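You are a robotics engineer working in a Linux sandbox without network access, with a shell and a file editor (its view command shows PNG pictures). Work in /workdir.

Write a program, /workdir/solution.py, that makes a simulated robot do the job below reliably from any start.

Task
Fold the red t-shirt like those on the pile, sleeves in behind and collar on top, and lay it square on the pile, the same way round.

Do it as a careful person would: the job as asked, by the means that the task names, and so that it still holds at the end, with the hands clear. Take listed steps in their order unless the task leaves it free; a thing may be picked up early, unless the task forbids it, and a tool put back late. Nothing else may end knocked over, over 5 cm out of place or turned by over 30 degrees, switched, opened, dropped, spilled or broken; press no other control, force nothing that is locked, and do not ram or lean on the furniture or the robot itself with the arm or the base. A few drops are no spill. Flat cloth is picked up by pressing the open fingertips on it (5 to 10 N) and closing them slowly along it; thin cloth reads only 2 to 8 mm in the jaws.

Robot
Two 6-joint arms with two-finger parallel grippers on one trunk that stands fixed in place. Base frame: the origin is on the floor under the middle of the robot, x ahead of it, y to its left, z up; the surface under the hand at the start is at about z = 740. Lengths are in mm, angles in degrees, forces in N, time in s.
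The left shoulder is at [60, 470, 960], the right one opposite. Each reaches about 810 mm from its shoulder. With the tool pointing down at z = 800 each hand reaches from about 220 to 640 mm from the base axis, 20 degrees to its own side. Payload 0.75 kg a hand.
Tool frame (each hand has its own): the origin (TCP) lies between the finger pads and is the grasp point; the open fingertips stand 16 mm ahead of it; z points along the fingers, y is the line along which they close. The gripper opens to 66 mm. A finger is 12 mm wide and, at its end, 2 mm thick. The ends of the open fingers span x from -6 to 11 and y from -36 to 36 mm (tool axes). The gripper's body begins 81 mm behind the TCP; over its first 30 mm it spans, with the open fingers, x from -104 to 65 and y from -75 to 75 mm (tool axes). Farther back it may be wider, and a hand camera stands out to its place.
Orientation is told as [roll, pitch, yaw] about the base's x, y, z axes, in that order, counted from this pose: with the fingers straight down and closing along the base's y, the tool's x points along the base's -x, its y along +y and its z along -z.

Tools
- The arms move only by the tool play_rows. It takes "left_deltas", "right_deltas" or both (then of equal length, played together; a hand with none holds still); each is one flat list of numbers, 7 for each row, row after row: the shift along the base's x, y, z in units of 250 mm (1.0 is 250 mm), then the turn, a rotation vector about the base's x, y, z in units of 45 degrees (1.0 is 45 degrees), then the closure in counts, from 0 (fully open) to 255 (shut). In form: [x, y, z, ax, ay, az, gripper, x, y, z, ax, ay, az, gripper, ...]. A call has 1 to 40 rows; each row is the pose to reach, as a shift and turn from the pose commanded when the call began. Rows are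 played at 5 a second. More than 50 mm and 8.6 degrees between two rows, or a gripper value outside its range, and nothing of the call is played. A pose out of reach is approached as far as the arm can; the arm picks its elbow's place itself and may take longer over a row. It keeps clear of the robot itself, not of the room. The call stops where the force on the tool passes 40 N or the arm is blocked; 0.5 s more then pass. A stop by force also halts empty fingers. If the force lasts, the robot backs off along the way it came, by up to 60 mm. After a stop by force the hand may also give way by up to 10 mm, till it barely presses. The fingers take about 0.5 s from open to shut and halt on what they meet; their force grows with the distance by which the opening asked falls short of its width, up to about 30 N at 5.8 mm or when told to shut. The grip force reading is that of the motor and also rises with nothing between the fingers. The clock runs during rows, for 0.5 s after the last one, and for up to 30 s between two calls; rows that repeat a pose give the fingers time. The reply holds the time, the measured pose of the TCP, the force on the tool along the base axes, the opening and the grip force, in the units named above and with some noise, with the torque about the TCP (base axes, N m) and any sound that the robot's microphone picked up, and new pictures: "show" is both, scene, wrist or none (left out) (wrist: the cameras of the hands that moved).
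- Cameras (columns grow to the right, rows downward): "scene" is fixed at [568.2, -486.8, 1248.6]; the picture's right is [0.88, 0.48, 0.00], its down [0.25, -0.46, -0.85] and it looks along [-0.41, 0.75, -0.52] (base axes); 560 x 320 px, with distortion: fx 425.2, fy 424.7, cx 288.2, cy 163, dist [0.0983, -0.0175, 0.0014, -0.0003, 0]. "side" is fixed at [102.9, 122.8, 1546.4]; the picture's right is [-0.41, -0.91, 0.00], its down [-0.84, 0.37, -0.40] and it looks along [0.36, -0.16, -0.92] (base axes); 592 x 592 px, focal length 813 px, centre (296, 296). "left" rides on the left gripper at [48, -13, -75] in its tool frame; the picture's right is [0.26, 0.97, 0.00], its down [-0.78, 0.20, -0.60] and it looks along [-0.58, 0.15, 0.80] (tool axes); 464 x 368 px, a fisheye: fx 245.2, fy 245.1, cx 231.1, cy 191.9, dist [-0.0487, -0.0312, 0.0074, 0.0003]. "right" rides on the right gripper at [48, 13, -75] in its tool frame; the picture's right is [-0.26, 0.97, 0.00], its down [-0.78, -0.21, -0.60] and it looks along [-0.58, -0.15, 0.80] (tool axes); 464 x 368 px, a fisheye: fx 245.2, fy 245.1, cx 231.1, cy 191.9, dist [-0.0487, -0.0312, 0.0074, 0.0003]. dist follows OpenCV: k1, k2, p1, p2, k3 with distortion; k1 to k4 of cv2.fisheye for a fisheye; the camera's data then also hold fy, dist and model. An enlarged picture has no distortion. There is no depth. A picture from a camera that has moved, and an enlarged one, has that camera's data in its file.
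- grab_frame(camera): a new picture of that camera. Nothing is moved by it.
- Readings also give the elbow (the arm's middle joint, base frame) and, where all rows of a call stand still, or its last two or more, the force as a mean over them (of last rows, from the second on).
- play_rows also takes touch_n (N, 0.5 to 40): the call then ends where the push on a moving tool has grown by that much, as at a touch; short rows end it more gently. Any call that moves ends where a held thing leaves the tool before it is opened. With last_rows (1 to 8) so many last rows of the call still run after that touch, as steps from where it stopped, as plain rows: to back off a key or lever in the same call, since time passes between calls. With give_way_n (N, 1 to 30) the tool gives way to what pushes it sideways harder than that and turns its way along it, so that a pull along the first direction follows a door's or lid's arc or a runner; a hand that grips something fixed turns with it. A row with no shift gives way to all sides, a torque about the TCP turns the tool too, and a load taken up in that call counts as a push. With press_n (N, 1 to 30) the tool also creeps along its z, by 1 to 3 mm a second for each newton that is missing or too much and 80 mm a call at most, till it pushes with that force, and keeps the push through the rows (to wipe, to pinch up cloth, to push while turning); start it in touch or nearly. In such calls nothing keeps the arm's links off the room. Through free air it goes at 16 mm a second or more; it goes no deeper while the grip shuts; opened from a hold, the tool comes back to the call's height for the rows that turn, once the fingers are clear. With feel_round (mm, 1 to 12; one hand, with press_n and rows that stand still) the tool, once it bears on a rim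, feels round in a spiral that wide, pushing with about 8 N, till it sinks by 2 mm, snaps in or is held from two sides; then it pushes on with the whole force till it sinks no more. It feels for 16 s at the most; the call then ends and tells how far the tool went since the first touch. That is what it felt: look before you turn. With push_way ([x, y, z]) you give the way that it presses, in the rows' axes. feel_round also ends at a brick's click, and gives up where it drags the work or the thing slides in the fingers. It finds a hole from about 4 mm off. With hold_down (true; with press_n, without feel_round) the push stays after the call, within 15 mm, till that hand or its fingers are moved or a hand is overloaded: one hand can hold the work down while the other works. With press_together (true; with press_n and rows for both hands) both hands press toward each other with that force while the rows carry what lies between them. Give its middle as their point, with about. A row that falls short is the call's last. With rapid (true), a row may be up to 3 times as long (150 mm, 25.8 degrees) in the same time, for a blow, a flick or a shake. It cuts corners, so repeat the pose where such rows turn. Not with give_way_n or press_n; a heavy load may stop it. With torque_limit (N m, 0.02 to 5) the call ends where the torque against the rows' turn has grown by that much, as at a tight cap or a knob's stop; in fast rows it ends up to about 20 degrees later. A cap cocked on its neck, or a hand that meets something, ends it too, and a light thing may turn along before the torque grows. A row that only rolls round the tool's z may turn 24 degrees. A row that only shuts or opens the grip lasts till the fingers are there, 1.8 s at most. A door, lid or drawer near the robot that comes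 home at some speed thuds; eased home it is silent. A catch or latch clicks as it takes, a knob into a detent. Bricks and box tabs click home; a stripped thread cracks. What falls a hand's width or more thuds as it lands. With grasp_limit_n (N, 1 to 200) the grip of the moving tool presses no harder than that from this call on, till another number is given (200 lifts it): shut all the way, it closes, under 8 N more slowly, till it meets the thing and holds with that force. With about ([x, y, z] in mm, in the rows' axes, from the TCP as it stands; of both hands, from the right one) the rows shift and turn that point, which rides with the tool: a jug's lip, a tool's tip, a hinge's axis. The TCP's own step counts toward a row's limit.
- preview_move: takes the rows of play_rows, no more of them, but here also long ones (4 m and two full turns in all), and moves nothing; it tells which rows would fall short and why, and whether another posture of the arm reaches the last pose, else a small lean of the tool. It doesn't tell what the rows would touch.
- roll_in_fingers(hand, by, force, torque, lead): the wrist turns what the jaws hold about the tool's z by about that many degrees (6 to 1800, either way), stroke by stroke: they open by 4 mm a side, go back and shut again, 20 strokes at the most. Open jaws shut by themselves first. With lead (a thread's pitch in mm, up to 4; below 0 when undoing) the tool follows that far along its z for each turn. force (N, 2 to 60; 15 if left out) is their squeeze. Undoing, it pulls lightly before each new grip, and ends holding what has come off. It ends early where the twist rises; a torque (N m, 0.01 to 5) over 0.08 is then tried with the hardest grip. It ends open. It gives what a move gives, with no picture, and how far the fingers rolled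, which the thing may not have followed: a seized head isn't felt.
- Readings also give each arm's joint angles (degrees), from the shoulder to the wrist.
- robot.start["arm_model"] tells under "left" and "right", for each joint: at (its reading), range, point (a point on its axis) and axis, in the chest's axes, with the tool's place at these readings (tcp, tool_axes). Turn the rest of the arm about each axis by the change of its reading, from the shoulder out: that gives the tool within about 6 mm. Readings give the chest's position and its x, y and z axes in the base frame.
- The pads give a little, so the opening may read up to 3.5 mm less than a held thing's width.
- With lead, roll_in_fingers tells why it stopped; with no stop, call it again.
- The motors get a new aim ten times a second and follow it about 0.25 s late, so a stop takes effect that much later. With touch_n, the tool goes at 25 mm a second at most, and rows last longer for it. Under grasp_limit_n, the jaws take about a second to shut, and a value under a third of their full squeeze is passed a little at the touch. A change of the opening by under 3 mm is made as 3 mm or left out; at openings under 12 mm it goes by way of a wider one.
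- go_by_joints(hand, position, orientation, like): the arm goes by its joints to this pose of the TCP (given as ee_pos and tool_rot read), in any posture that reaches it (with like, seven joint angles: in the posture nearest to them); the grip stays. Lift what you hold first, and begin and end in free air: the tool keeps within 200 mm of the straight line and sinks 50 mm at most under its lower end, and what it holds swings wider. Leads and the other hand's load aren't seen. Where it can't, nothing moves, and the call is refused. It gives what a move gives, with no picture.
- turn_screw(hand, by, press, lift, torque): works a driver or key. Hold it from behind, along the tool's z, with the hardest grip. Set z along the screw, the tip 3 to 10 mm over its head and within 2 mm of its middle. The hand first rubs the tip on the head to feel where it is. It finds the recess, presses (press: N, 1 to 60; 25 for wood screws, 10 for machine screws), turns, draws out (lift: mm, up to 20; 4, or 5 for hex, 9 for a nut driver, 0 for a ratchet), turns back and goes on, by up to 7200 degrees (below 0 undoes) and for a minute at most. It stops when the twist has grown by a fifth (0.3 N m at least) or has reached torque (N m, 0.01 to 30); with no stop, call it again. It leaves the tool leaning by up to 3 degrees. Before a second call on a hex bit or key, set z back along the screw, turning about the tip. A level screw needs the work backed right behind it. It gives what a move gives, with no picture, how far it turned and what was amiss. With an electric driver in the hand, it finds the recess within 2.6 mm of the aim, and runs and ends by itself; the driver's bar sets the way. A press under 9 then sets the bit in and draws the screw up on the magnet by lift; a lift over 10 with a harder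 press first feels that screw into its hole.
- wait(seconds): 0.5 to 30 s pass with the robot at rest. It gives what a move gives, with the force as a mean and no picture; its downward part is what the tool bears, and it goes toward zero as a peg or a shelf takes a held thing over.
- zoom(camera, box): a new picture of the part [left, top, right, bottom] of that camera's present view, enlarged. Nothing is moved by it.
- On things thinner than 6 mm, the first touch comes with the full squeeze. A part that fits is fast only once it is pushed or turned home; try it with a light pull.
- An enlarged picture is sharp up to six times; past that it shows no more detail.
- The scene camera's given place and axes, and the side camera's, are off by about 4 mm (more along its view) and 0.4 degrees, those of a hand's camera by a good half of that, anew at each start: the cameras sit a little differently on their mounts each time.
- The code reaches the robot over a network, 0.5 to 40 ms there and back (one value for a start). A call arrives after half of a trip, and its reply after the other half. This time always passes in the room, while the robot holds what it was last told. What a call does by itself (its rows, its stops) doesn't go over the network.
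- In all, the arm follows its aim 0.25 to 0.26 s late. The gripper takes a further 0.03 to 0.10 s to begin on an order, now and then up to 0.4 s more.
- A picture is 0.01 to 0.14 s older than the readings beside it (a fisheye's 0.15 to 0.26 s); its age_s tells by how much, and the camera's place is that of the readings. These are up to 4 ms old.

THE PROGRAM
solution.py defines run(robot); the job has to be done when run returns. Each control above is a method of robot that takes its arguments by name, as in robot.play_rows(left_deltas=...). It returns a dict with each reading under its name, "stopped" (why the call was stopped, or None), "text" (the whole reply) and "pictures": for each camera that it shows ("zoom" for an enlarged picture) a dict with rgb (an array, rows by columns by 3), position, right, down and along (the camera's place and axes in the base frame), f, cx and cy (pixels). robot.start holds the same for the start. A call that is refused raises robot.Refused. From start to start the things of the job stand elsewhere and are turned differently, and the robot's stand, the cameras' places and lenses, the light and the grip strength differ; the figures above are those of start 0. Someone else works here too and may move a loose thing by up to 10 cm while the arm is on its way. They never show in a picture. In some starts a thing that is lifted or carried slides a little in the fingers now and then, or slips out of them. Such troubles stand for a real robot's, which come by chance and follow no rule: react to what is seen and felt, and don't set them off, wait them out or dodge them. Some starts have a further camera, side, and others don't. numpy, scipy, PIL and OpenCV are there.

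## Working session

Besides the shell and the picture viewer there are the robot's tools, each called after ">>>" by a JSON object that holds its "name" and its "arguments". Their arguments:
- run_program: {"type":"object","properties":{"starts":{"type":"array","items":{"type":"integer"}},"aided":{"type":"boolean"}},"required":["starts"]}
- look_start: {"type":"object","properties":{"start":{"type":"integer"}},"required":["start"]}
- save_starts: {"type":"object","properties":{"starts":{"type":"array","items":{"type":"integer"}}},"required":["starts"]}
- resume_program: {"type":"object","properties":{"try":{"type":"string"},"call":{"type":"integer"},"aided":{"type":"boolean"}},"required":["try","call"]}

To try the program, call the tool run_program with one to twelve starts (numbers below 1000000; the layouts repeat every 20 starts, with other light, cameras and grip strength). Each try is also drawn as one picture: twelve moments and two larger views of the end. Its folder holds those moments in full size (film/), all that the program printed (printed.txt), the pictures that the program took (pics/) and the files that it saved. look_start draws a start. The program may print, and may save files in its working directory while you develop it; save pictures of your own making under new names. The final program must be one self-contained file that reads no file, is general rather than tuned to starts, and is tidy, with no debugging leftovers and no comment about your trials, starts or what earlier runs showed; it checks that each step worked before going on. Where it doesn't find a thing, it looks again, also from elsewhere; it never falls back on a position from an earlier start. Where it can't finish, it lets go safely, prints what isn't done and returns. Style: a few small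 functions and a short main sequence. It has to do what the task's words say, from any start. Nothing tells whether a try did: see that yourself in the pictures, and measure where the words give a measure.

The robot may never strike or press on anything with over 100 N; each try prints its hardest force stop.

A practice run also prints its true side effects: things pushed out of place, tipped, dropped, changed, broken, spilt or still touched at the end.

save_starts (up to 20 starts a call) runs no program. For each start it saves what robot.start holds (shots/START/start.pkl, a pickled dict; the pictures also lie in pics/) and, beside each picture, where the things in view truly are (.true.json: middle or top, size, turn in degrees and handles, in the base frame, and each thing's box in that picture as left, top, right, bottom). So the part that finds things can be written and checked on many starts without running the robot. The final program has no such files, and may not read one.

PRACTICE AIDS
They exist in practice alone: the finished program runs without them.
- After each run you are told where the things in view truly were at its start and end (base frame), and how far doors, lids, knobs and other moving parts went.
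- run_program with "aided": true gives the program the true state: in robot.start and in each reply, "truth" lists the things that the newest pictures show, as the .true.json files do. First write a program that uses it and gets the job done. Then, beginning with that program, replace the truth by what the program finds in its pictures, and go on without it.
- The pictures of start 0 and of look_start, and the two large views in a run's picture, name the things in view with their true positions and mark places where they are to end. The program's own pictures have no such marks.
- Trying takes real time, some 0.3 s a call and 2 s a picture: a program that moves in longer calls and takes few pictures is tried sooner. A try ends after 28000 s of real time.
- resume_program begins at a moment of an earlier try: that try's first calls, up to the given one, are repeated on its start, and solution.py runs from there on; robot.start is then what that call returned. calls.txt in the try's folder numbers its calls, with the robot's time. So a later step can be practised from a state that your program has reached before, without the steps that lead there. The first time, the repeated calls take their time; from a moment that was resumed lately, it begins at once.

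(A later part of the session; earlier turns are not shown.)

```bash
cd /workdir; ls; ls dev | head -100; cat dev/final.py
```

```text
dev
pics
runs
shots
solution.py
start0
a_base.py
ac.py
act1.py
act2.py
at.py
b_act.py
c_dev.py
cam.py
ck.py
e1.py
e10.py
e11.py
e12.py
e13.py
e14.py
e15.py
e16.py
e17.py
e18.py
e2.py
e3.py
e4.py
e5.py
e6.py
e7.py
e8.py
e9.py
ev.py
ex.py
f1.txt
final.py
final_v25.py
final_v28.py
fl.py
hm.py
lefts.py
lib0.py
lib1.py
ln.py
m1.png
m2.png
m3.png
mf.py
mix.py
mk.py
mkx.py
mock.py
montage.py
off.py
old_a11.py
old_a13.py
old_a14.py
old_a16.py
old_a17.py
old_a22.py
old_b10.py
old_b11.py
old_b13.py
old_b14.py
old_b16.py
old_b17.py
old_b19.py
old_b20.py
old_b21.py
old_b22.py
old_b9.py
piles.py
pk.py
pr.py
pt.py
pv.py
rg.py
rg2.py
rp.py
rw.py
sd.py
see.py
sf.py
sh.py
st.py
st1.py
st2.py
st3.py
st4.py
st5.py
stages.py
sv.py
t1.py
t11.py
t2.py
t3.py
t4.py
t5.py
tb.py
tc.py
te.py
tf.py
tl.py
tops.py
tp.py
"""Folds the T-shirt that lies face down on the table and lays it on the pile.

Both sides go onto the back and the shoulders onto the hem. The packet is then turned, towed by
a corner up onto the pile and nudged square. Lengths are in mm, angles in degrees, forces in N.
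"""
import re
from contextlib import suppress
from dataclasses import dataclass
from itertools import accumulate

import cv2
import numpy as np
from scipy.optimize import least_squares
from scipy.spatial.transform import Rotation as Rot

HANDS = ('left', 'right')
SIDE = {'left': 1, 'right': -1}
OTHER = {'left': 'right', 'right': 'left'}
UP = np.array([0.0, 0.0, 1.0])
KEEP = np.nan                              # in a waypoint: as it is

TABLE, PILE_HEIGHT = 741.0, 59.0
STAND_X, STAND_Z = 180.0, 832.0            # upper front edge of the robot's own stand
FINGERS_DOWN = Rot.from_matrix(np.diag([-1.0, 1.0, -1.0]))
TIP, WRIST, FOREARM = 16.0, 216.0, 292.0   # TCP to fingertips, fingertips to wrist, wrist to elbow
REACH = 582.0                              # shoulder to wrist, at the most
ELBOW_OUT, ELBOW_UP = 299.0, 60.0          # shoulder to elbow, at its lowest
EMPTY = 0.6                                # fingers that read less hold nothing

# Half the outline of a T-shirt, hem to neck: (along from the hem, across from the middle).
HALF_SHIRT = np.array([(0, 166), (265, 166), (247, 205), (343, 260), (407, 143), (444, 50), (436, 29), (433, 0)], float)
# The same for a folded one, from its middle, and its length and width.
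HALF_FOLDED = np.array([(-114.5, 84), (92, 94.5), (114.5, 48), (106, 28), (103, 0)])
FOLDED = np.array([229.0, 189.0])
SQUARE = np.array([(-1, -1), (1, -1), (1, 1), (-1, 1)])
SIDE_CREASE, CROSS_CREASE = 81.0, 216.0    # where it is folded: from its middle line, from its hem
TRAILING = 158.0                           # a towed packet swings about a point this far behind the hand
GYRATION = 78.0                            # radius at which a packet's friction resists turning
TOLERANCE = 25.0                           # of a neat packet's size and edges


class Trouble(Exception):
    """A step did not work."""


# ---------------------------------------------------------------- geometry

def vec(*values):
    return np.array(values, float)


def norm(v):
    return np.linalg.norm(v, axis=-1)


def unit(v):
    return v / (norm(v) + 1e-9)


def at(xy, height=0.0):
    return vec(xy[0], xy[1], TABLE + height)


def heading(v):
    return np.degrees(np.arctan2(v[1], v[0]))


def wrapped(angle):
    return (angle + 180) % 360 - 180


def turned(v, angle):
    c, s = np.cos(np.radians(angle)), np.sin(np.radians(angle))
    return np.asarray(v, float) @ np.array([[c, s], [-s, c]])


def mirrored(v, way):
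    return v - 2 * way * (v @ way)


def place(pose, points):
    """Points of a thing's own frame in the base frame; pose is (x, y, degrees)."""
    return turned(points, pose[2]) + pose[:2]


def joined(right, left):
    """A counter-clockwise outline from its two halves."""
    return np.r_[right * (1, -1), left[-2::-1]]


def rim(polygon, counts=None, spacing=12.0):
    """Points along a counter-clockwise polygon, their outward normals and their number per side."""
    sides = np.roll(polygon, -1, 0) - polygon
    if counts is None:
        counts = np.maximum(np.round(norm(sides) / spacing).astype(int) - 1, 0)
    side = np.repeat(np.arange(len(polygon)), counts)
    share = np.concatenate([np.arange(1, n + 1) / (n + 1) for n in counts])
    normals = sides[:, ::-1] * (1, -1) / norm(sides)[:, None]
    return polygon[side] + sides[side] * share[:, None], normals[side], counts


# ---------------------------------------------------------------- arms

def shoulder(hand):
    return vec(60, 470 * SIDE[hand], 960)


def swing(hand, tip):
    """How the arm is swung about its upright axis to be at this place."""
    return Rot.from_euler('z', heading(tip - shoulder(hand)), degrees=True)


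def fingers(rot):
    return (rot * FINGERS_DOWN).apply([0, 0, 1])


def leaning(lean):
    """The turn that tips the wrist along `lean`, by as many degrees as that is long."""
    return Rot.from_rotvec(np.radians(lean) @ np.array([[0, 1, 0], [-1, 0, 0]]))


def to(tip=(KEEP,) * 3, yaw=KEEP, lean=(KEEP,) * 2, gap=KEEP, rows=1):
    """A waypoint of a hand's fingertips, reached in `rows` rows or more."""
    return np.r_[tip, yaw, lean, gap, rows]


def row_length(start, end):
    """The step between two postures, as a share of what one row may take."""
    return max(norm(end[0] - start[0]) / 45, np.degrees((end[1] * start[1].inv()).magnitude()) / 8.3)


def toward(start, end):
    """The posture `end`, or as much of the way there as one row may take."""
    share = 1 / max(row_length(start, end), 1)
    turn = Rot.from_rotvec(share * (end[1] * start[1].inv()).as_rotvec())
    return start[0] + share * (end[0] - start[0]), turn * start[1]


def deltas(postures, aims):
    """The robot's rows that lead from the first posture through the others, with the aims' gaps."""
    tip0, rot0 = postures[0]
    flat = []
    for (tip, rot), aim in zip(postures[1:], aims):
        flat += ((tip - tip0 - TIP * (fingers(rot) - fingers(rot0))) / 250).tolist()
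        flat += (np.degrees((rot * rot0.inv()).as_rotvec()) / 45).tolist()
        flat.append(int(round(255 * (1 - np.clip(aim[6], 0, 66) / 66))))
    return flat


class Arms:
    """Both arms, driven by waypoints. A hand's aim is (fingertips x, y, z, yaw, lean x, y, gap)."""

    def __init__(self, robot):
        self.robot = robot
        self.reading = robot.start
        self.fixed_cameras = [c for c in robot.start['pictures'] if c not in HANDS]
        self.skew = {h: Rot.identity() for h in HANDS}     # true turn of a tool against its reading
        self.sent, self.aim = {}, {}
        self.astray = set()                                # hands whose commanded pose is known only roughly
        for h in HANDS:
            self.take_stock(h, self.gap(h))

    def rot(self, hand):
        return Rot.from_euler('xyz', self.reading[hand + '_tool_rot'], degrees=True)

    def tip(self, hand):
        return vec(*self.reading[hand + '_ee_pos']) + TIP * fingers(self.rot(hand))

    def gap(self, hand):
        return self.reading[hand + '_finger_gap']

    def push(self, hand):
        return self.reading[hand + '_wrist_force'][2]

    def lag(self, hand):
        return self.tip(hand) - self.aim[hand][:3]

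    def skew_at(self, hand, tip):
        return swing(hand, tip) * self.skew[hand] * swing(hand, tip).inv()

    def take_stock(self, hand, gap):
        """Takes the measured pose for the commanded one."""
        tip, rot = self.sent[hand] = self.tip(hand), self.rot(hand)
        rot = self.skew_at(hand, tip) * rot
        wrist = -fingers(rot)
        lean = unit(wrist[:2]) * np.degrees(np.arccos(min(wrist[2], 1)))
        self.aim[hand] = np.r_[tip, np.degrees((leaning(lean).inv() * rot).as_rotvec()[2]), lean, gap]

    def regain(self):
        """Takes stock of the hands that are astray. To be called where the arms hardly sag."""
        while self.astray:
            hand = self.astray.pop()
            self.take_stock(hand, self.aim[hand][6])

    def reaching(self, hand, tip, lean, way):
        """`lean`, with as much added along `way` as the arm needs to get the fingertips to tip."""
        leans = lean + np.arange(0, 45, 0.25)[:, None] * way
        x, y, up = (tip - shoulder(hand) - WRIST * fingers(self.skew_at(hand, tip).inv() * leaning(leans))).T
        out = np.maximum(np.hypot(x, y), 400)
        from_elbow = np.hypot(out - ELBOW_OUT, np.minimum(up - ELBOW_UP, 0))
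        beyond = np.maximum(np.hypot(out, up) - REACH, from_elbow - FOREARM)
        return leans[np.argmin(np.maximum(beyond, 0))]

    def stretch(self, hand, xy):
        """By how many degrees the tool has to lean to touch the table at xy."""
        return norm(self.reaching(hand, at(xy), np.zeros(2), unit(shoulder(hand)[:2] - xy)))

    def posture(self, hand, aim):
        """Fingertips and turn of the tool for an aim, leaning clear of the stand and into reach."""
        tip, yaw, lean = vec(max(aim[0], STAND_X + 20), *aim[1:3]), aim[3], aim[4:6].copy()
        crowding = STAND_X + 86 - tip[0] - max(tip[2] - TABLE - 25, 0) / 2
        lean[0] = max(lean[0], 0.42 * crowding)
        lean = self.reaching(hand, tip, lean, unit((shoulder(hand) - tip)[:2]))
        return tip, self.skew_at(hand, tip).inv() * leaning(lean) * Rot.from_euler('z', yaw, degrees=True)

    def rows(self, paths):
        """For each hand, the aims of rows that are short enough and lead through its waypoints."""
        aims = {h: [self.aim[h]] for h in paths}
        for waypoints in zip(*paths.values()):
            goals = {h: np.where(np.isnan(w[:7]), aims[h][-1], w[:7]) for h, w in zip(paths, waypoints)}
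            count = int(np.ceil(max(w[7] for w in waypoints)))
            while True:
                steps = {h: np.linspace(aims[h][-1], goals[h], count + 1) for h in paths}
                postures = [[self.posture(h, aim) for aim in steps[h]] for h in paths]
                longest = max(max(map(row_length, way, way[1:])) for way in postures)
                if longest < 1 or count > 60:
                    break
                count = max(count + 1, int(count * longest))
            for h in paths:
                aims[h] += list(steps[h][1:])
        return {h: aims[h][1:] for h in paths}

    def play(self, aims):
        """One call. Gives the number of rows that are done with."""
        ways = {h: list(accumulate([self.sent[h], *(self.posture(h, aim) for aim in aims[h])], toward)) for h in aims}
        self.reading = self.robot.play_rows(**{h + '_deltas': deltas(ways[h], aims[h]) for h in aims})
        stop, text = self.reading['stopped'], self.reading['text']
        cut = re.search(r'(?:stopped in|as far as the arm can:) row (\d+)', text)
        played = int(cut[1]) if cut else max(map(len, aims.values()))
        for h in aims:
            self.aim[h], self.sent[h] = aims[h][:played][-1], ways[h][:played + 1][-1]
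            if stop or f'{h} hand out of reach' in text:
                self.take_stock(h, self.aim[h][6])
                self.astray.add(h)
        if stop and 'left the tool' not in text:
            raise Trouble(f'an arm was stopped ({stop})')
        return played - bool(stop and cut)

    def move(self, paths, holding=()):
        """Plays the hands' waypoints together; those in `holding` must keep their cloth."""
        for _ in range(8):
            rows = self.rows(paths)
            done = self.play({h: rows[h][:40] for h in rows})
            if holding and (self.reading['stopped'] or min(map(self.gap, holding)) < EMPTY):
                raise Trouble('the cloth slipped from the fingers')
            paths = {h: [np.r_[aim, 1] for aim in rows[h][done:]] for h in rows}
            if not any(paths.values()):
                return
        raise Trouble('an arm could not follow its way')

    def picture(self, camera):
        pic = dict(self.robot.grab_frame(camera=camera)['pictures'][camera])
        if camera in HANDS:
            pic.update(hand=camera, tip=self.tip(camera))
            pic = moved_camera(pic, np.r_[0, 0, 0, self.skew_at(camera, pic['tip']).as_rotvec()])
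        pic['map'] = cloth_map(pic['rgb'])
        return pic

    def learn_skew(self, pic, true_pic):
        """Takes a tool's true turn from a picture of its camera that has been set right."""
        hand, frame = pic['hand'], swing(pic['hand'], pic['tip'])
        change = Rot.from_matrix(camera_axes(true_pic).T @ camera_axes(pic))
        self.skew[hand] = frame.inv() * change * frame * self.skew[hand]


# ---------------------------------------------------------------- seeing

def cloth_map(rgb):
    """Per pixel: +1 on red cloth, -1 on the bare top, 0 on what is dark, such as the robot."""
    rgb = cv2.GaussianBlur(rgb.astype(np.float32), (0, 0), 0.7) + 4
    red = np.log(rgb) @ np.float32([1, -1.5, 0.5])
    lit = rgb[..., 0] > 0.42 * np.percentile(rgb[..., 0], 85)
    low, high = np.percentile(red[lit], [3, 97])
    for _ in range(6):
        split = low + np.clip((high - low) / 2, 0.13, 0.24)
        above = red[lit] > split
        low, high = np.median(red[lit][~above]), np.median(red[lit][above]) if above.any() else high
    return (np.clip((red - split) / (0.6 * (split - low)), -1, 1) * lit).astype(np.float32)


def camera_axes(pic):
    return np.array([pic['right'], pic['down'], pic['along']], float)


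def moved_camera(pic, change):
    """The picture with its camera shifted by change[:3] and turned by change[3:]."""
    turn = Rot.from_rotvec(change[3:]).as_matrix()
    pivot = np.asarray(pic.get('tip', pic['position']), float)
    return {**pic, 'position': pivot + turn @ (pic['position'] - pivot) + change[:3],
            **{axis: turn @ pic[axis] for axis in ('right', 'down', 'along')}}


def pixels(pic, points):
    """Columns and rows of these points; outside the picture if out of view or behind the stand."""
    x, y, z = np.moveaxis((points - pic['position']) @ camera_axes(pic).T, -1, 0)
    off_axis = np.hypot(x, y) + 1e-9
    angle = np.arctan2(off_axis, z)
    if pic.get('model') == 'fisheye':
        scale = angle * np.polyval([*pic['dist'][3::-1], 1], angle ** 2) / off_axis
        x, y, seen = x * scale, y * scale, angle < 1.05
    else:
        k1, k2, p1, p2, k3 = pic.get('dist', np.zeros(5))
        x, y, seen = x / np.maximum(z, 1), y / np.maximum(z, 1), angle < 0.85
        r2 = x * x + y * y
        scale = np.polyval([k3, k2, k1, 1], r2)
        x, y = (x * scale + 2 * p1 * x * y + p2 * (r2 + 2 * x * x),
                y * scale + 2 * p2 * x * y + p1 * (r2 + 2 * y * y))
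    eye_x, _, eye_z = pic['position']
    over_stand = points[..., 0] + (eye_x - points[..., 0]) * (STAND_Z - points[..., 2]) / (eye_z - points[..., 2])
    seen &= (over_stand > STAND_X + 4) | (eye_x > STAND_X)
    u, v = pic['f'] * x + pic['cx'] - 0.5, pic.get('fy', pic['f']) * y + pic['cy'] - 0.5
    return np.where(seen, u, -9).astype(np.float32), v.astype(np.float32)


def cloth_at(pic, xy, z):
    """The cloth map at a 2-D array of places at height z; 0 where the camera doesn't see."""
< truncated lines 434-705 >
...are)     # kept taut
        tip = at(start + stroke * share + turned(spot, thing.pose[2] + turn * share), level + height)
        return to(tip, yaw + turn * share, (0, 0), 0, rows)

    shares = np.linspace(0, 1, int(max(norm(stroke) / 16, abs(turn) / 5, 3)) + 1)[1:]
    arms.move({h: [waypoint(h, 0, 110), waypoint(h, 0, 23, 3), waypoint(h, 0, 0, 3), to(),
                   *(waypoint(h, share, 0) for share in shares), to(), waypoint(h, 1, 110, 3)] for h in spots})
    thing.pose = pose
    miss = survey(arms, thing).pose - pose
    if norm(miss[:2]) > 55 or abs(miss[2]) > 15:
        raise Trouble('the shirt did not follow the fingers')
    return thing


def approach(arms, thing, grip, hand):
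    """Where the open fingertips touch down, how the tool leans there and how it shifts as it closes."""
    inward, (half, lift) = turned(grip.inward, thing.pose[2]), turned((grip.gap / 2, 0), grip.tilt)
    tip = at(place(thing.pose, grip.held()) - inward * half, lift)
    along = turned(inward, 90)
    along *= np.sign(along @ (shoulder(hand) - tip)[:2])
    lean = arms.reaching(hand, tip - np.r_[along * 6, 12], -inward * grip.tilt, along)
    return tip, lean, np.r_[inward * half * grip.stay, -0.8 * lift]


def pinch_once(arms, thing, grips, hover):
    """Looks closely at each rim, presses on it and closes. Gives how far it lay from where thought."""
    tip, lean, shut, shifts = {}, {}, {}, {}
    for h, grip in grips.items():
        tip[h], lean[h], shut[h] = approach(arms, thing, grip, h)
    arms.move({h: [to(tip[h] + UP * hover, grip.yaw + thing.pose[2], lean[h], grip.gap),
                   to(tip[h] + UP * (thing.z - TABLE + 35), rows=2), to(rows=2)] for h, grip in grips.items()})
    for h, grip in grips.items():
        shifts[h] = near_shift(arms.picture(h), thing.outline(), place(thing.pose, grip.edge), thing.z)
        if shifts[h] is None:
            raise Trouble('the rim is not where it was seen')
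        tip[h][:2] += shifts[h]
    for heights in ((32, 16), (5, -6)):
        lags = {h: np.minimum(arms.lag(h), (np.inf, np.inf, 0)) for h in grips}
        arms.move({h: [to(tip[h] - lags[h] + UP * height, rows=2) for height in heights] for h in grips})
    bear_down(arms, grips)
    arms.move({h: [to(arms.aim[h][:3] + shut[h], gap=0, rows=5), to()] for h in grips})
    arms.move({h: [to(at(tip[h] + shut[h], 10), rows=2)] for h in grips})
    return shifts


def pinch(arms, thing, grips):
    """Pinches till each hand holds its rim, with a deeper bite after a miss."""
    shifts, todo = {}, grips
    for hover, tilt, last in ((110, -3, False), (60, 6, False), (60, 0, True)):
        shifts.update(pinch_once(arms, thing, todo, hover))
        todo = {h: grip for h, grip in todo.items() if arms.gap(h) < (1 if last else grip.thickness)}
        if not todo:
            return shifts
        for h, grip in todo.items():
            if arms.gap(h) > EMPTY:
                let_go(arms, {h: -25 * turned(grip.inward, thing.pose[2])})
            grip.gap, grip.bite, grip.tilt = min(grip.gap + 6, 66), grip.bite + 4, grip.tilt + tilt
    raise Trouble('the cloth could not be pinched')


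def let_go(arms, sweeps):
    """Opens, sweeps the pinched rim flat and rises; again where the fingers then still shut on cloth."""
    places = {h: arms.aim[h][:3] for h in sweeps}
    for _ in range(3):
        tips = {h: places[h] + np.r_[sweeps[h], 8] for h in places}
        arms.move({h: [to(gap=min(arms.gap(h) + 20, 66)), to(tip, rows=3), to(tip + UP * 100, lean=(0, 0), rows=3),
                       to(), to(gap=0)] for h, tip in tips.items()})
        places = {h: tip for h, tip in places.items() if arms.gap(h) > EMPTY}
        if not places:
            return
        arms.move({h: [to(tip, rows=4)] for h, tip in places.items()})
    raise Trouble('the cloth clings to the fingers')


def onto_hem(arms, shirt, paths):
    """Flies the first part of the paths, looks where the hem now lies and gives the rest, bent toward it."""
    flown = round(0.6 * len(paths['left']))
    arms.move({h: paths[h][:flown] for h in HANDS}, holding=HANDS)
    corners = {h: place(shirt.pose, (0, SIDE[h] * shirt.sides[h][0])) for h in HANDS}
    shifts = [near_shift(arms.picture(h), shirt.outline(), corners[h], shirt.z) for h in HANDS]
    aside = [shift[1] for shift in shifts if shift is not None]
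    if not aside:
        raise Trouble('the hem is not where it was seen')
    bend = np.zeros_like(paths['left'][flown:])
    bend[:, 1] = np.linspace(0.4, 1, len(bend)) * (np.mean(aside) - 4)     # towing will shear it back by as much
    return {h: paths[h][flown:] + bend for h in HANDS}


def fold(arms, shirt, grips, flights, crease, pose, steps=14, carry=14, guide=None):
    """Pinches two places of the rim, draws the shirt to pose and lays them over the crease, which
    is given as a point and the way across it. A `guide` mends the aim in flight."""
    shifts = pinch(arms, shirt, grips)
    way = turned(crease[1], pose[2])
    pull, over, sweeps = {}, {}, {}
    for h, grip in grips.items():
        flight, inward = flights[h], turned(grip.inward, pose[2])
        radius = (crease[0] - grip.held()) @ crease[1]
        held = place(pose, grip.held() + (0, flight.wide * SIDE[h]))
        start, end = at(held + shifts[h], carry), held + way * (2 * radius + flight.beyond)
        end += (shifts[h] - shifts[OTHER[h]]) / 4 if guide else shifts[h]
        course = start, end, radius, grip.yaw + pose[2], 2 * wrapped(heading(way) - heading(inward))
        pull[h] = [flight.waypoint(*course, 0, rows=max(norm(at(start) - arms.aim[h][:3]) / 20, 2))]
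        over[h] = np.array([flight.waypoint(*course, (i + 1) / steps) for i in range(steps)])
        sweeps[h] = -24 * mirrored(inward, way)
    arms.move(pull, holding=HANDS)
    shirt.pose = pose
    try:
        arms.move(guide(arms, shirt, over) if guide else over, holding=HANDS)
    except Trouble:
        arms.move(pull)
        raise
    let_go(arms, sweeps)


def trail(start, end, held, count=50):
    """Plans how to tow a packet by its point `held`, so that it trails from pose start to pose end.
    It swings round on the table, so as to go up the pile as straight as the arm's reach allows.
    Gives the fingertips' places and the packet's headings."""
    share = (np.arange(count) + 0.5) / count
    corner, drop = place(end, FOLDED / 2), place(end, held - (13, 5))

    def follow(plan):
        length, steer = plan[0] * 100, np.interp(share, np.linspace(0, 1, len(plan) - 1), plan[1:])
        turns = np.sin(steer) * length / count / TRAILING
        ways = np.radians(start[2] + heading(held)) + np.cumsum(turns) - turns / 2 + steer
        path = place(start, held) + np.cumsum(np.c_[np.cos(ways), np.sin(ways)], axis=0) * length / count
        return path, start[2] + np.degrees(np.cumsum(turns)), np.degrees(steer), length * (share[-1] - share)

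    def flaws(plan):
        path, angles, steer, to_go = follow(plan)
        swing_aloft = 5 - 0.1 * (np.interp(-270, -to_go, angles) - end[2])
        overreach = np.maximum(norm(path - shoulder('right')[:2]) - 715, 0)
        sharpness = steer / np.interp(to_go, (220, 400), (17, 62))
        before, aside = turned(path - corner, -end[2] - heading(FOLDED)).T
        corner_cut = np.minimum(aside, 0) * np.exp(-(before / 50) ** 2)
        return np.r_[path[-1] - drop, 2 * (angles[-1] + swing_aloft - end[2]), overreach / 3,
                     3 * np.diff(plan[1:]), plan[0] / 2, sharpness ** 3, corner_cut / 20]

    guesses = [np.r_[length, np.linspace(first, -0.8, 6), -0.4, -0.2, -0.2] for length, first in ((6, 0), (9, 0.8))]
    path, angles, _, to_go = follow(min((least_squares(flaws, g) for g in guesses), key=lambda plan: plan.cost).x)
    over = to_go[np.argmin(norm(path - corner))]
    heights = np.interp(to_go, (0, over / 2, over + 20, over + 140), (*(PILE_HEIGHT + vec(14, 68, 44)), 14))
    return [at(xy, height) for xy, height in zip(path, heights)], angles


def best_spot(packet, pose):
    """The place from which one fingertip draws the packet most nearly to pose."""
    shift, turn = turned(pose[:2] - packet.pose[:2], -packet.pose[2]), np.radians(pose[2] - packet.pose[2])
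    spots = rim(SQUARE * (45, 55) + (10, 0))[0]
    strokes, radii = shift + turn * turned(spots, 90), np.hypot(norm(spots), GYRATION)
    spins = np.sum(turned(spots, 90) * strokes, axis=1) / radii ** 2
    leading = np.sum(spots * strokes, axis=1) / norm(strokes)
    return spots[np.argmin(abs(spins - turn) * radii - leading / 15)]


def nudge(arms, top, pose):
    """Presses one fingertip on the shirt on the pile and draws it, however much the arm gives, to pose."""
    spot = best_spot(top, pose)
    start = place(top.pose, spot)
    stroke = place(pose, spot) - start
    arms.move({'right': [to(at(start, PILE_HEIGHT + 110), pose[2], (0, 0), 0), to(at(start, PILE_HEIGHT + 35), rows=3),
                         to(at(start, PILE_HEIGHT + 6), rows=3), to()]})
    bear_down(arms, ['right'])
    end = arms.tip('right')[:2] + unit(stroke) * min(norm(stroke) + 7, 28)
    for _ in range(3):
        to_go = end - arms.tip('right')[:2]
        if to_go @ unit(stroke) > 3:
            arms.move({'right': [to(arms.aim['right'][:3] + np.r_[to_go, 0], rows=3), to()]})
    here = arms.tip('right')
    arms.move({'right': [to(here, rows=2), to(here + UP * 100, rows=3)]})


# ---------------------------------------------------------------- the steps

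def fold_side(arms, shirt, hand):
    """Slides that hand's side of the shirt into reach of both and folds it, with its sleeve, onto the back."""
    s, other = SIDE[hand], OTHER[hand]
    if shirt.sides:
        slide(arms, shirt, vec(229, -112 * s, 0), {other: (vec(320, -10), 0), hand: (vec(70, -8), 0)})
    else:
        slide(arms, shirt, vec(228, -100 * s, 0), {other: (vec(325, -170 * s), 0), hand: (vec(70, -75 * s), 0)})
    armpit_end, shoulder_end = HALF_SHIRT[2:4] * (1, s)
    cuff = shoulder_end - armpit_end
    grips = {hand: Grip(armpit_end + 0.84 * cuff, turned(unit(cuff), -90 * s), heading(cuff)),
             other: Grip(vec(26, s * HALF_SHIRT[0, 1]), vec(0, -s), 0)}
    flights = {hand: Flight(arc=0.65, landing=19 + 5 * len(shirt.sides), beyond=-1, twist=(0, 1.15)),
               other: Flight(arc=0.8, landing=16, beyond=4, lean=(0, -25 * s))}
    fold(arms, shirt, grips, flights, (vec(0, s * SIDE_CREASE), vec(0, -s)), vec(199, 0, 0))
    return survey(arms, Shirt(shirt.pose, {**shirt.sides, hand: vec(SIDE_CREASE, SIDE_CREASE)}))


def fold_collar(arms, shirt):
    """Lays the shoulders onto the hem, along the strip's own middle line."""
    if max(arms.stretch(h, place(shirt.pose, shirt.corner(h))) for h in HANDS) > 36:
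        slide(arms, shirt, vec(188, -12, 0), {'left': (vec(70, 0), 0), 'right': (vec(330, 0), 0)})
    hem_offset, top_offset = (shirt.sides['left'] - shirt.sides['right']) / 2
    axis = unit(vec(420, top_offset - hem_offset))
    pose = vec(*place(shirt.pose, axis * (245 - shirt.pose[0])), shirt.pose[2])
    grips, flights = {}, {}
    for h, s in SIDE.items():
        slant = 40 * s - shirt.pose[2]
        grips[h] = Grip(shirt.corner(h), turned((-1, 0), slant), 90 * s + slant,
                        gap=52, bite=38, stay=0.4, thickness=2.2)
        flights[h] = Flight(arc=0.9, landing=32, beyond=31, roundness=2, twist=(0.2, 0.6), lean=(0, 15 * s), wide=3)
    crease = vec(0, hem_offset) + CROSS_CREASE * axis, -axis
    fold(arms, shirt, grips, flights, crease, pose, steps=22, carry=18, guide=onto_hem)
    return survey(arms, Packet(vec(*place(pose, (100, hem_offset)), pose[2] + 180), 12))


def turn_round(arms, packet):
    """Turns the packet across, pressing on opposite corners, so that a crease corner faces the right arm."""
    pose = vec(470, -30, 87)
    halfway = (packet.pose[2] + pose[2]) / 2
    corner = min(SQUARE * (FOLDED / 2 - (42, 32)) - (6, 0), key=lambda c: abs(wrapped(heading(c) + halfway - 85)))
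    yaw = wrapped(heading(corner) + packet.pose[2] - 90)
    return slide(arms, packet, pose, {'left': (corner, yaw), 'right': (-corner - (12, 0), yaw)}, level=-1)


def stack(arms, packet):
    """Takes the packet by a corner of its crease and tows it up onto the pile. Gives the pile."""
    pile = find_pile(arms)
    grip = Grip(packet.shape(packet.size)[0], unit(vec(1, 1)), -45, gap=58, bite=44, tilt=10, stay=0.3, thickness=4)
    pinch(arms, packet, {'right': grip})
    way = [to(tip, grip.yaw + angle, (0, 0)) for tip, angle in zip(*trail(packet.pose, pile.pose, grip.held()))]
    try:
        arms.move({'right': way}, holding=['right'])
    except Trouble:
        angle = arms.aim['right'][3] - grip.yaw
        packet.pose = vec(*(arms.tip('right')[:2] - turned(grip.held(), angle)), angle)
        raise
    let_go(arms, {'right': -32 * turned(grip.inward, pile.pose[2])})
    return pile


def square_up(arms, pile):
    """Nudges the new shirt till it lies square on the pile, whose top the tow has drawn back a little."""
    goal = vec(*place(pile.pose, (-3, -2)), pile.pose[2])
    for nudges_left in (3, 2, 1, 0):
        top = top_of(arms, pile)
        off = norm(top.outline() - place(goal, top.shape(top.size))).max()
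        if off < 10 or not nudges_left:
            break
        nudge(arms, top, goal)
    if off > TOLERANCE:
        raise Trouble('it does not lie square on the pile')


def stand_clear(arms):
    """Lets go where the hands are and raises them."""
    arms.move({h: [to(gap=max(arms.aim[h][6], 24), rows=2), to((KEEP, KEEP, max(arms.aim[h][2], 920)), rows=4)]
               for h in HANDS})


def insist(step, arms, thing, *details):
    """Does a step. After a mishap it lets go and, if the thing still has its former shape, begins anew."""
    for _ in range(2):
        try:
            return step(arms, thing, *details)
        except Trouble as trouble:
            print(f'{step.__name__}: {trouble}; trying again.')
            stand_clear(arms)
            survey(arms, thing, anywhere=True)
    return step(arms, thing, *details)


def run(robot):
    arms, undone = Arms(robot), 'The shirt is not folded and not on the pile'
    try:
        shirt = survey(arms, Shirt(vec(0, 0, 0), {}), anywhere=True)
        shirt = insist(fold_side, arms, shirt, 'right')
        shirt = insist(fold_side, arms, shirt, 'left')
        packet = insist(fold_collar, arms, shirt)
        undone = 'The shirt is folded but not stacked as it should be'
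        packet = insist(turn_round, arms, packet)
        pile = insist(stack, arms, packet)
        square_up(arms, pile)
        if max(abs(packet.size[:2] - FOLDED)) > TOLERANCE:
            raise Trouble('its size is not that of the others')
        print('The shirt is folded and lies on the pile.')
    except (Trouble, robot.Refused) as trouble:
        print(f'{undone}: {trouble}.')
        with suppress(Trouble, robot.Refused):
            stand_clear(arms)
```

```bash
cd /workdir; sed -n 285,570p dev/final.py; cat dev/xlog.py
```

```text
        split = low + np.clip((high - low) / 2, 0.13, 0.24)
        above = red[lit] > split
        low, high = np.median(red[lit][~above]), np.median(red[lit][above]) if above.any() else high
    return (np.clip((red - split) / (0.6 * (split - low)), -1, 1) * lit).astype(np.float32)


def camera_axes(pic):
    return np.array([pic['right'], pic['down'], pic['along']], float)


def moved_camera(pic, change):
    """The picture with its camera shifted by change[:3] and turned by change[3:]."""
    turn = Rot.from_rotvec(change[3:]).as_matrix()
    pivot = np.asarray(pic.get('tip', pic['position']), float)
    return {**pic, 'position': pivot + turn @ (pic['position'] - pivot) + change[:3],
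            **{axis: turn @ pic[axis] for axis in ('right', 'down', 'along')}}


def pixels(pic, points):
    """Columns and rows of these points; outside the picture if out of view or behind the stand."""
    x, y, z = np.moveaxis((points - pic['position']) @ camera_axes(pic).T, -1, 0)
    off_axis = np.hypot(x, y) + 1e-9
    angle = np.arctan2(off_axis, z)
    if pic.get('model') == 'fisheye':
        scale = angle * np.polyval([*pic['dist'][3::-1], 1], angle ** 2) / off_axis
        x, y, seen = x * scale, y * scale, angle < 1.05
    else:
        k1, k2, p1, p2, k3 = pic.get('dist', np.zeros(5))
        x, y, seen = x / np.maximum(z, 1), y / np.maximum(z, 1), angle < 0.85
        r2 = x * x + y * y
        scale = np.polyval([k3, k2, k1, 1], r2)
        x, y = (x * scale + 2 * p1 * x * y + p2 * (r2 + 2 * x * x),
                y * scale + 2 * p2 * x * y + p1 * (r2 + 2 * y * y))
    eye_x, _, eye_z = pic['position']
    over_stand = points[..., 0] + (eye_x - points[..., 0]) * (STAND_Z - points[..., 2]) / (eye_z - points[..., 2])
    seen &= (over_stand > STAND_X + 4) | (eye_x > STAND_X)
    u, v = pic['f'] * x + pic['cx'] - 0.5, pic.get('fy', pic['f']) * y + pic['cy'] - 0.5
    return np.where(seen, u, -9).astype(np.float32), v.astype(np.float32)


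def cloth_at(pic, xy, z):
    """The cloth map at a 2-D array of places at height z; 0 where the camera doesn't see."""
    points = np.dstack([xy, np.broadcast_to(z, xy.shape[:2])])
    return cv2.remap(pic['map'], *pixels(pic, points), cv2.INTER_LINEAR)


def edge_offsets(pic, points, normals, z, span):
    """How far out along each normal the nearest edge of cloth lies; nan where none is seen."""
    steps = np.arange(-span - 8, span + 8.5)
    value = cloth_at(pic, points[:, None] + normals[:, None] * steps[:, None], z)
    mean = cv2.blur(value, (7, 1))
    here, beyond = value[:, 8:-8], value[:, 9:-7]
    edge = (mean[:, 3:-13] > 0.6) & (mean[:, 13:-3] < -0.6) & (here >= 0) & (beyond < 0)
    nearest = np.argmin(np.where(edge, abs(steps[8:-8]), np.inf), axis=1)
    offsets = steps[8:-8] + here / np.maximum(here - beyond, 1e-6)
    return np.where(edge.any(1), offsets[np.arange(len(points)), nearest], np.nan)


def edge_rays(pic, points, normals, z, span):
    """Near which of the points an edge is seen, and the rays to it in the camera's own axes."""
    offsets = edge_offsets(pic, points, normals, z, span)
    seen = np.isfinite(offsets)
    hits = np.c_[(points + normals * offsets[:, None])[seen], np.full(seen.sum(), z)]
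    return seen, (hits - pic['position']) @ camera_axes(pic).T


def fit(outline, guess, spread, pics, z, spans=(40, 16, 8)):
    """Fits outline(parameters) to the edges in the pictures, with each camera free to sit a
    little off. Gives the parameters, the pictures set right and the share of the rim seen."""
    n, counts = len(guess), rim(outline(guess))[2]
    prior = np.r_[guess, np.zeros(6 * len(pics))]
    scale = np.r_[spread, np.repeat([(4, 0.04) if 'hand' in pic else (3, 0.006) for pic in pics], 3)]

    def unpack(free):
        values = prior + free * scale
        return values[:n], [moved_camera(pic, change) for pic, change in zip(pics, values[n:].reshape(-1, 6))]

    def misses(free, sightings, noise):
        values, views = unpack(free)
        points, normals, _ = rim(outline(values), counts)
        out = [free]
        for view, (seen, rays) in zip(views, sightings):
            rays, eye = rays @ camera_axes(view), view['position']
            hits = eye[:2] + rays[:, :2] * (z - eye[2]) / rays[:, 2:]
            miss = np.sum((hits - points[seen]) * normals[seen], axis=1) / noise
            out.append(0.5 * miss / (1 + miss ** 2) ** 0.25)
        return np.concatenate(out)

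    free = np.zeros(len(prior))
    for span in spans:
        values, views = unpack(free)
        points, normals, _ = rim(outline(values), counts)
        sightings = [edge_rays(view, points, normals, z, span) for view in views]
        free = least_squares(misses, free, args=(sightings, span / 8), max_nfev=15).x
    return (*unpack(free), np.any([seen for seen, _ in sightings], axis=0).mean())


def rough_pose(shape, pics, z, box, angles):
    """The pose in box (x0, x1, y0, y1) at which the polygon `shape` best covers red cloth."""
    cell, half = 6.0, 55
    xs, ys = (np.arange(lo - half * cell, hi + half * cell, cell) for lo, hi in (box[:2], box[2:]))
    grid = np.dstack(np.meshgrid(xs, ys))
    top = np.clip(sum(cloth_at(pic, grid, z) for pic in pics), -1, 1)
    middle = (shape.min(0) + shape.max(0)) / 2
    best = (-np.inf, None)
    for angle in angles:
        inside = np.zeros((2 * half + 1,) * 2, np.float32)
        cv2.fillPoly(inside, [np.int32(np.round(turned(shape - middle, angle) / cell + half))], 1)
        scores = cv2.matchTemplate(top, 2 * inside - cv2.dilate(inside, np.ones((11, 11))), cv2.TM_CCORR)
        _, score, _, (i, j) = cv2.minMaxLoc(scores)
        if score > best[0]:
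            best = (score, vec(*(grid[j + half, i + half] - turned(middle, angle)), angle))
    return best[1]


def near_shift(pic, polygon, point, z):
    """How far the outline lies, around this point of it, from where it is thought to be; None if unseen."""
    points, normals, _ = rim(polygon, spacing=4)
    near = norm(points - point) < 70
    points, normals, change = points[near], normals[near], np.zeros(3)
    lever = points - point
    effect = np.c_[normals, np.sum(turned(lever, 90) * normals, axis=1) / 100]
    for span in (25, 10):
        expected = effect @ change
        offsets = expected + edge_offsets(pic, points + normals * expected[:, None], normals, z, span)
        seen = np.isfinite(offsets)
        if seen.sum() < 5:
            return None
        weight = 1 / (1 + (norm(lever[seen]) / 25) ** 2)
        change = least_squares(lambda c: np.r_[(effect[seen] @ c - offsets[seen]) * weight, c / 15],
                               change, loss='soft_l1').x
    return change[:2]


# ---------------------------------------------------------------- the things

def folded_corner(across):
    """Where a side's crease meets the shoulder, which the fold draws down a little."""
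    return vec(np.interp(across, HALF_SHIRT[5:2:-1, 1], HALF_SHIRT[5:2:-1, 0]) - 9, across)


class Shirt:
    """The pose of the shirt's hem and, for each folded side, its half width at hem and shoulder."""

    def __init__(self, pose, sides):
        self.pose, self.sides, self.z = pose, sides, TABLE + 1 + 1.5 * len(sides)

    @staticmethod
    def shape(sides):
        halves = {h: HALF_SHIRT for h in HANDS}
        for h, (hem, top) in sides.items():
            halves[h] = np.array([(0, hem), folded_corner(top), *HALF_SHIRT[5:]])
        return joined(halves['right'], halves['left'])

    def outline(self):
        return place(self.pose, self.shape(self.sides))

    def corner(self, hand):
        return folded_corner(self.sides[hand][1]) * (1, SIDE[hand])

    def locate(self, pics, anywhere=False):
        """Updates pose and shape. Gives the pictures set right and the share of the rim seen."""
        def sides(values):
            return dict(zip(self.sides, values[3:].reshape(-1, 2)))

        angles = self.pose[2] + np.arange(-30, 31, 5) * (2 if anywhere else 1)
        pose = rough_pose(self.shape(self.sides), pics, self.z, (280, 620, -220, 220), angles)
        values, views, seen = fit(lambda v: place(v, self.shape(sides(v))),
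                                  np.concatenate([pose, *self.sides.values()]),
                                  np.r_[25, 25, 5, [20, 20] * len(self.sides)], pics, self.z)
        self.pose, self.sides = values[:3], sides(values)
        return views, seen


class Packet:
    """A folded shirt: the pose of its middle, heading for the collar, and its length, width and taper."""

    def __init__(self, pose, height):
        self.pose, self.size, self.z = pose, vec(*FOLDED, 0), TABLE + height

    @staticmethod
    def shape(size):
        half = HALF_FOLDED * size[:2] / FOLDED
        half[0, 1] += size[2]
        return joined(half, half)

    def outline(self):
        return place(self.pose, self.shape(self.size))

    def locate(self, pics, anywhere=False):
        """Updates pose and size. Gives the pictures set right and the share of the rim seen."""
        (x, y, angle), (far, turn) = self.pose, (190, 45) if anywhere else (70, 25)
        pose = rough_pose(self.shape(self.size), pics, self.z, (x - far, x + far, y - far, y + far),
                          angle + np.arange(-turn, turn + 1, 5))
        views, seen = self.refine(pose, pics)
        quarters = self.quarter_turns(views) if anywhere else 0
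        return self.refine(self.pose + (0, 0, 90 * quarters), pics) if quarters else (views, seen)

    def refine(self, pose, pics):
        values, views, seen = fit(lambda v: place(v, self.shape(v[3:])), np.r_[pose, FOLDED, 0],
                                  vec(25, 25, 5, 15, 15, 8), pics, self.z, (24, 12, 8))
        self.pose, self.size = values[:3], values[3:]
        return views, seen

    def quarter_turns(self, pics):
        """A packet is nearly square, but its print lies away from the collar: how far the pose is off."""
        grid = np.dstack(np.meshgrid(*[np.arange(-81, 82, 3.0)] * 2))
        ring = (norm(grid) > 50) & (norm(grid) < 82)
        printed = sum(cloth_at(pic, place(self.pose, grid), self.z) < 0 for pic in pics) * ring
        middle = np.tensordot(printed, grid) / (printed.sum() + 40)
        return round(heading(-middle) / 90) if norm(middle) > 20 else 0


def survey(arms, thing, anywhere=False):
    """Finds the thing on the table, from a second place if need be, in the shape it should have."""
    pics = []
    for (x, y, z), gap, enough in (((300, 200, 1010), 66, 0.88), ((380, 220, 1000), 0, 0.75)):
        arms.move({h: [to((x, y * SIDE[h], z), 0, (0, 0), gap), to(rows=2)] for h in HANDS})
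        arms.regain()
        pics = pics[:2] + [arms.picture(camera) for camera in (*HANDS, *arms.fixed_cameras)]
        views, seen = thing.locate(pics, anywhere)
        if seen > enough:
            break
    else:
        raise Trouble('the shirt does not lie as it should')
    if isinstance(thing, Shirt):
        for pic, view in zip(pics[:2], views):
            arms.learn_skew(pic, view)
    return thing


def look_down(arms, xy, height=260, yaw=0, lean=22):
    arms.move({'right': [to(at(xy + vec(3 * lean, 0), height), yaw, (lean, 0), 66), to(rows=2)]})
    return arms.picture('right')


def find_pile(arms):
    """Looks for the pile from place after place beside the shirt, then measures it from close by."""
    for spot in (vec(355, -420), vec(280, -380), vec(450, -500)):
        pile = Packet(vec(*spot, 0), PILE_HEIGHT - 11)
        pics = [look_down(arms, spot)]
        if pile.locate(pics, anywhere=True)[1] > 0.4 and pile.pose[1] < -230:
            pics += [look_down(arms, place(pile.pose, near), height, pile.pose[2], 0)
                     for near, height in (((-60, -60), 110), ((0, 0), 180))]
            if pile.locate(pics)[1] > 0.7:
                return pile
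    raise Trouble('the pile is not found')


def top_of(arms, pile):
    """Finds the new shirt on the pile."""
    top, pics = Packet(pile.pose, PILE_HEIGHT + 16), [look_down(arms, pile.pose[:2])]
    for near, height in (((0, 0), 200), ((-30, -30), 260)):
        pics.append(look_down(arms, place(pile.pose, near), height, pile.pose[2], 0))
        if top.locate(pics)[1] > 0.5:
            return top
    raise Trouble('it is not seen on the pile')


# ---------------------------------------------------------------- handling cloth

@dataclass
class Grip:
    """How a hand pinches a rim. Places and angles are the cloth's own."""
    edge: np.ndarray
    inward: np.ndarray
    yaw: float
    gap: float = 38          # opening of the fingers
    bite: float = 24         # how far inside the rim the inner finger lands
    tilt: float = 4          # lean that sets the outer finger lower
    stay: float = 0          # 0: the fingers close on their middle, 1: on the inner one
    thickness: float = 1     # what a good hold reads at least

    def held(self):
        return self.edge + self.inward * self.bite


@dataclass
class Flight:
    """How a hand lays what it holds over a crease."""
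    arc: float               # height, as a share of the distance to the crease
    landing: float           # height at which it lets go
    beyond: float            # how far past the mirror image of the held point it lands
    roundness: float = 1.5   # 1: a peak, 2: an arch
    twist: tuple = (0, 1)    # share of the rim's turn that the hand has made, at the start and at the end
    lean: tuple = (0, 0)     # of the tool as it lands


import time, builtins, traceback, sys
np.set_printoptions(precision=1, suppress=True, linewidth=220)
def note(*a):
    with open('log.txt','a') as f: builtins.print(*a,file=f)
TR={}; P={}; NP=[0]
def look(arms,tag,cams=('side','scene','left','right')):
    for c in cams:
        if c in HANDS or c in arms.fixed_cameras:
            r=arms.robot.grab_frame(camera=c); keep(r)
            import json; from PIL import Image
            p=dict(r['pictures'][c]); Image.fromarray(p.pop('rgb')).save(f'x_{tag}_{c}.png')
            json.dump({k:(v.tolist() if hasattr(v,'tolist') else v) for k,v in p.items()},open(f'x_{tag}_{c}.json','w'))
def keep(r):
    for t in r.get('truth') or []:
        if t['name'].startswith('red'): TR['red']=t
        if t['name'].startswith('folded') and t['centre'][2]>783: TR['top']=t
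def truth(which):
    if which!='folded' and 'red' in TR: t=TR['red']; note('TRUE red',{k:t[k] for k in t if k not in('name','box')})
    if which!='red' and 'top' in TR: t=TR['top']; note('TRUE top',t['centre'],t['yaw']+90,t['tilt'])
_picture=Arms.picture
def picture(s,camera):
    g=s.robot.grab_frame
    class R:
        def grab_frame(_,camera):
            r=g(camera=camera); keep(r); return r
    real=s.robot; s.robot=R()
    try: return _picture(s,camera)
    finally: s.robot=real
Arms.picture=picture
_play=Arms.play
def play(s,aims):
    try: return _play(s,aims)
    finally:
        l=s.reading; fr=sys._getframe(2)
        for h in aims: note(f"  {fr.f_code.co_name}:{fr.f_lineno} t={l['time_s']:.1f} {h[0]} aim={s.aim[h][:6]} lag={s.lag(h)} F={l[h+'_wrist_force']} gap={s.gap(h)}")
        x=[x for x in l['text'].split('\n') if x and not x.startswith(('left_','right_','time_s','chest','left joints','right joints'))]
        if x: note('   >>',l['stopped'],x)
Arms.play=play
def _logged(cls):
    loc=cls.locate
    def locate(s,pics,anywhere=False):
        v,seen=loc(s,pics,anywhere); note('survey' if s.z<770 else 'pile',s.pose,getattr(s,'sides',None),getattr(s,'size',None),'seen',round(seen,2)); truth('red' if s.z<770 else 'both' if s.z>805 else 'folded'); return v,seen
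    cls.locate=locate
_logged(Shirt); _logged(Packet)
_po=pinch_once
def pinch_once(arms,thing,grips,hover):
    r=_po(arms,thing,grips,hover)
    for h in grips: note('pinch',h,arms.gap(h),'shift',r[h],'lean',arms.aim[h][4:6],'skew',np.degrees(arms.skew[h].as_rotvec()))
    return r
_ns=near_shift
def near_shift(pic,polygon,point,z):
    r=_ns(pic,polygon,point,z); note('near',pic.get('hand'),point,r); return r
def print(*a): note('PRINT',*a); builtins.print(*a)
def variant(robot): return VARIANT.get(tuple(int(round(v)) for v in robot.start['pictures']['scene']['position'][:2]),0)
_run=run
def run(robot):
    v=VAR[variant(robot)]; P.update(BASE); P.update(v); note(v)
    try: _run(robot)
    except Done: pass
class Done(Exception): pass
BASE={}; VAR=[{}]; VARIANT={}
```

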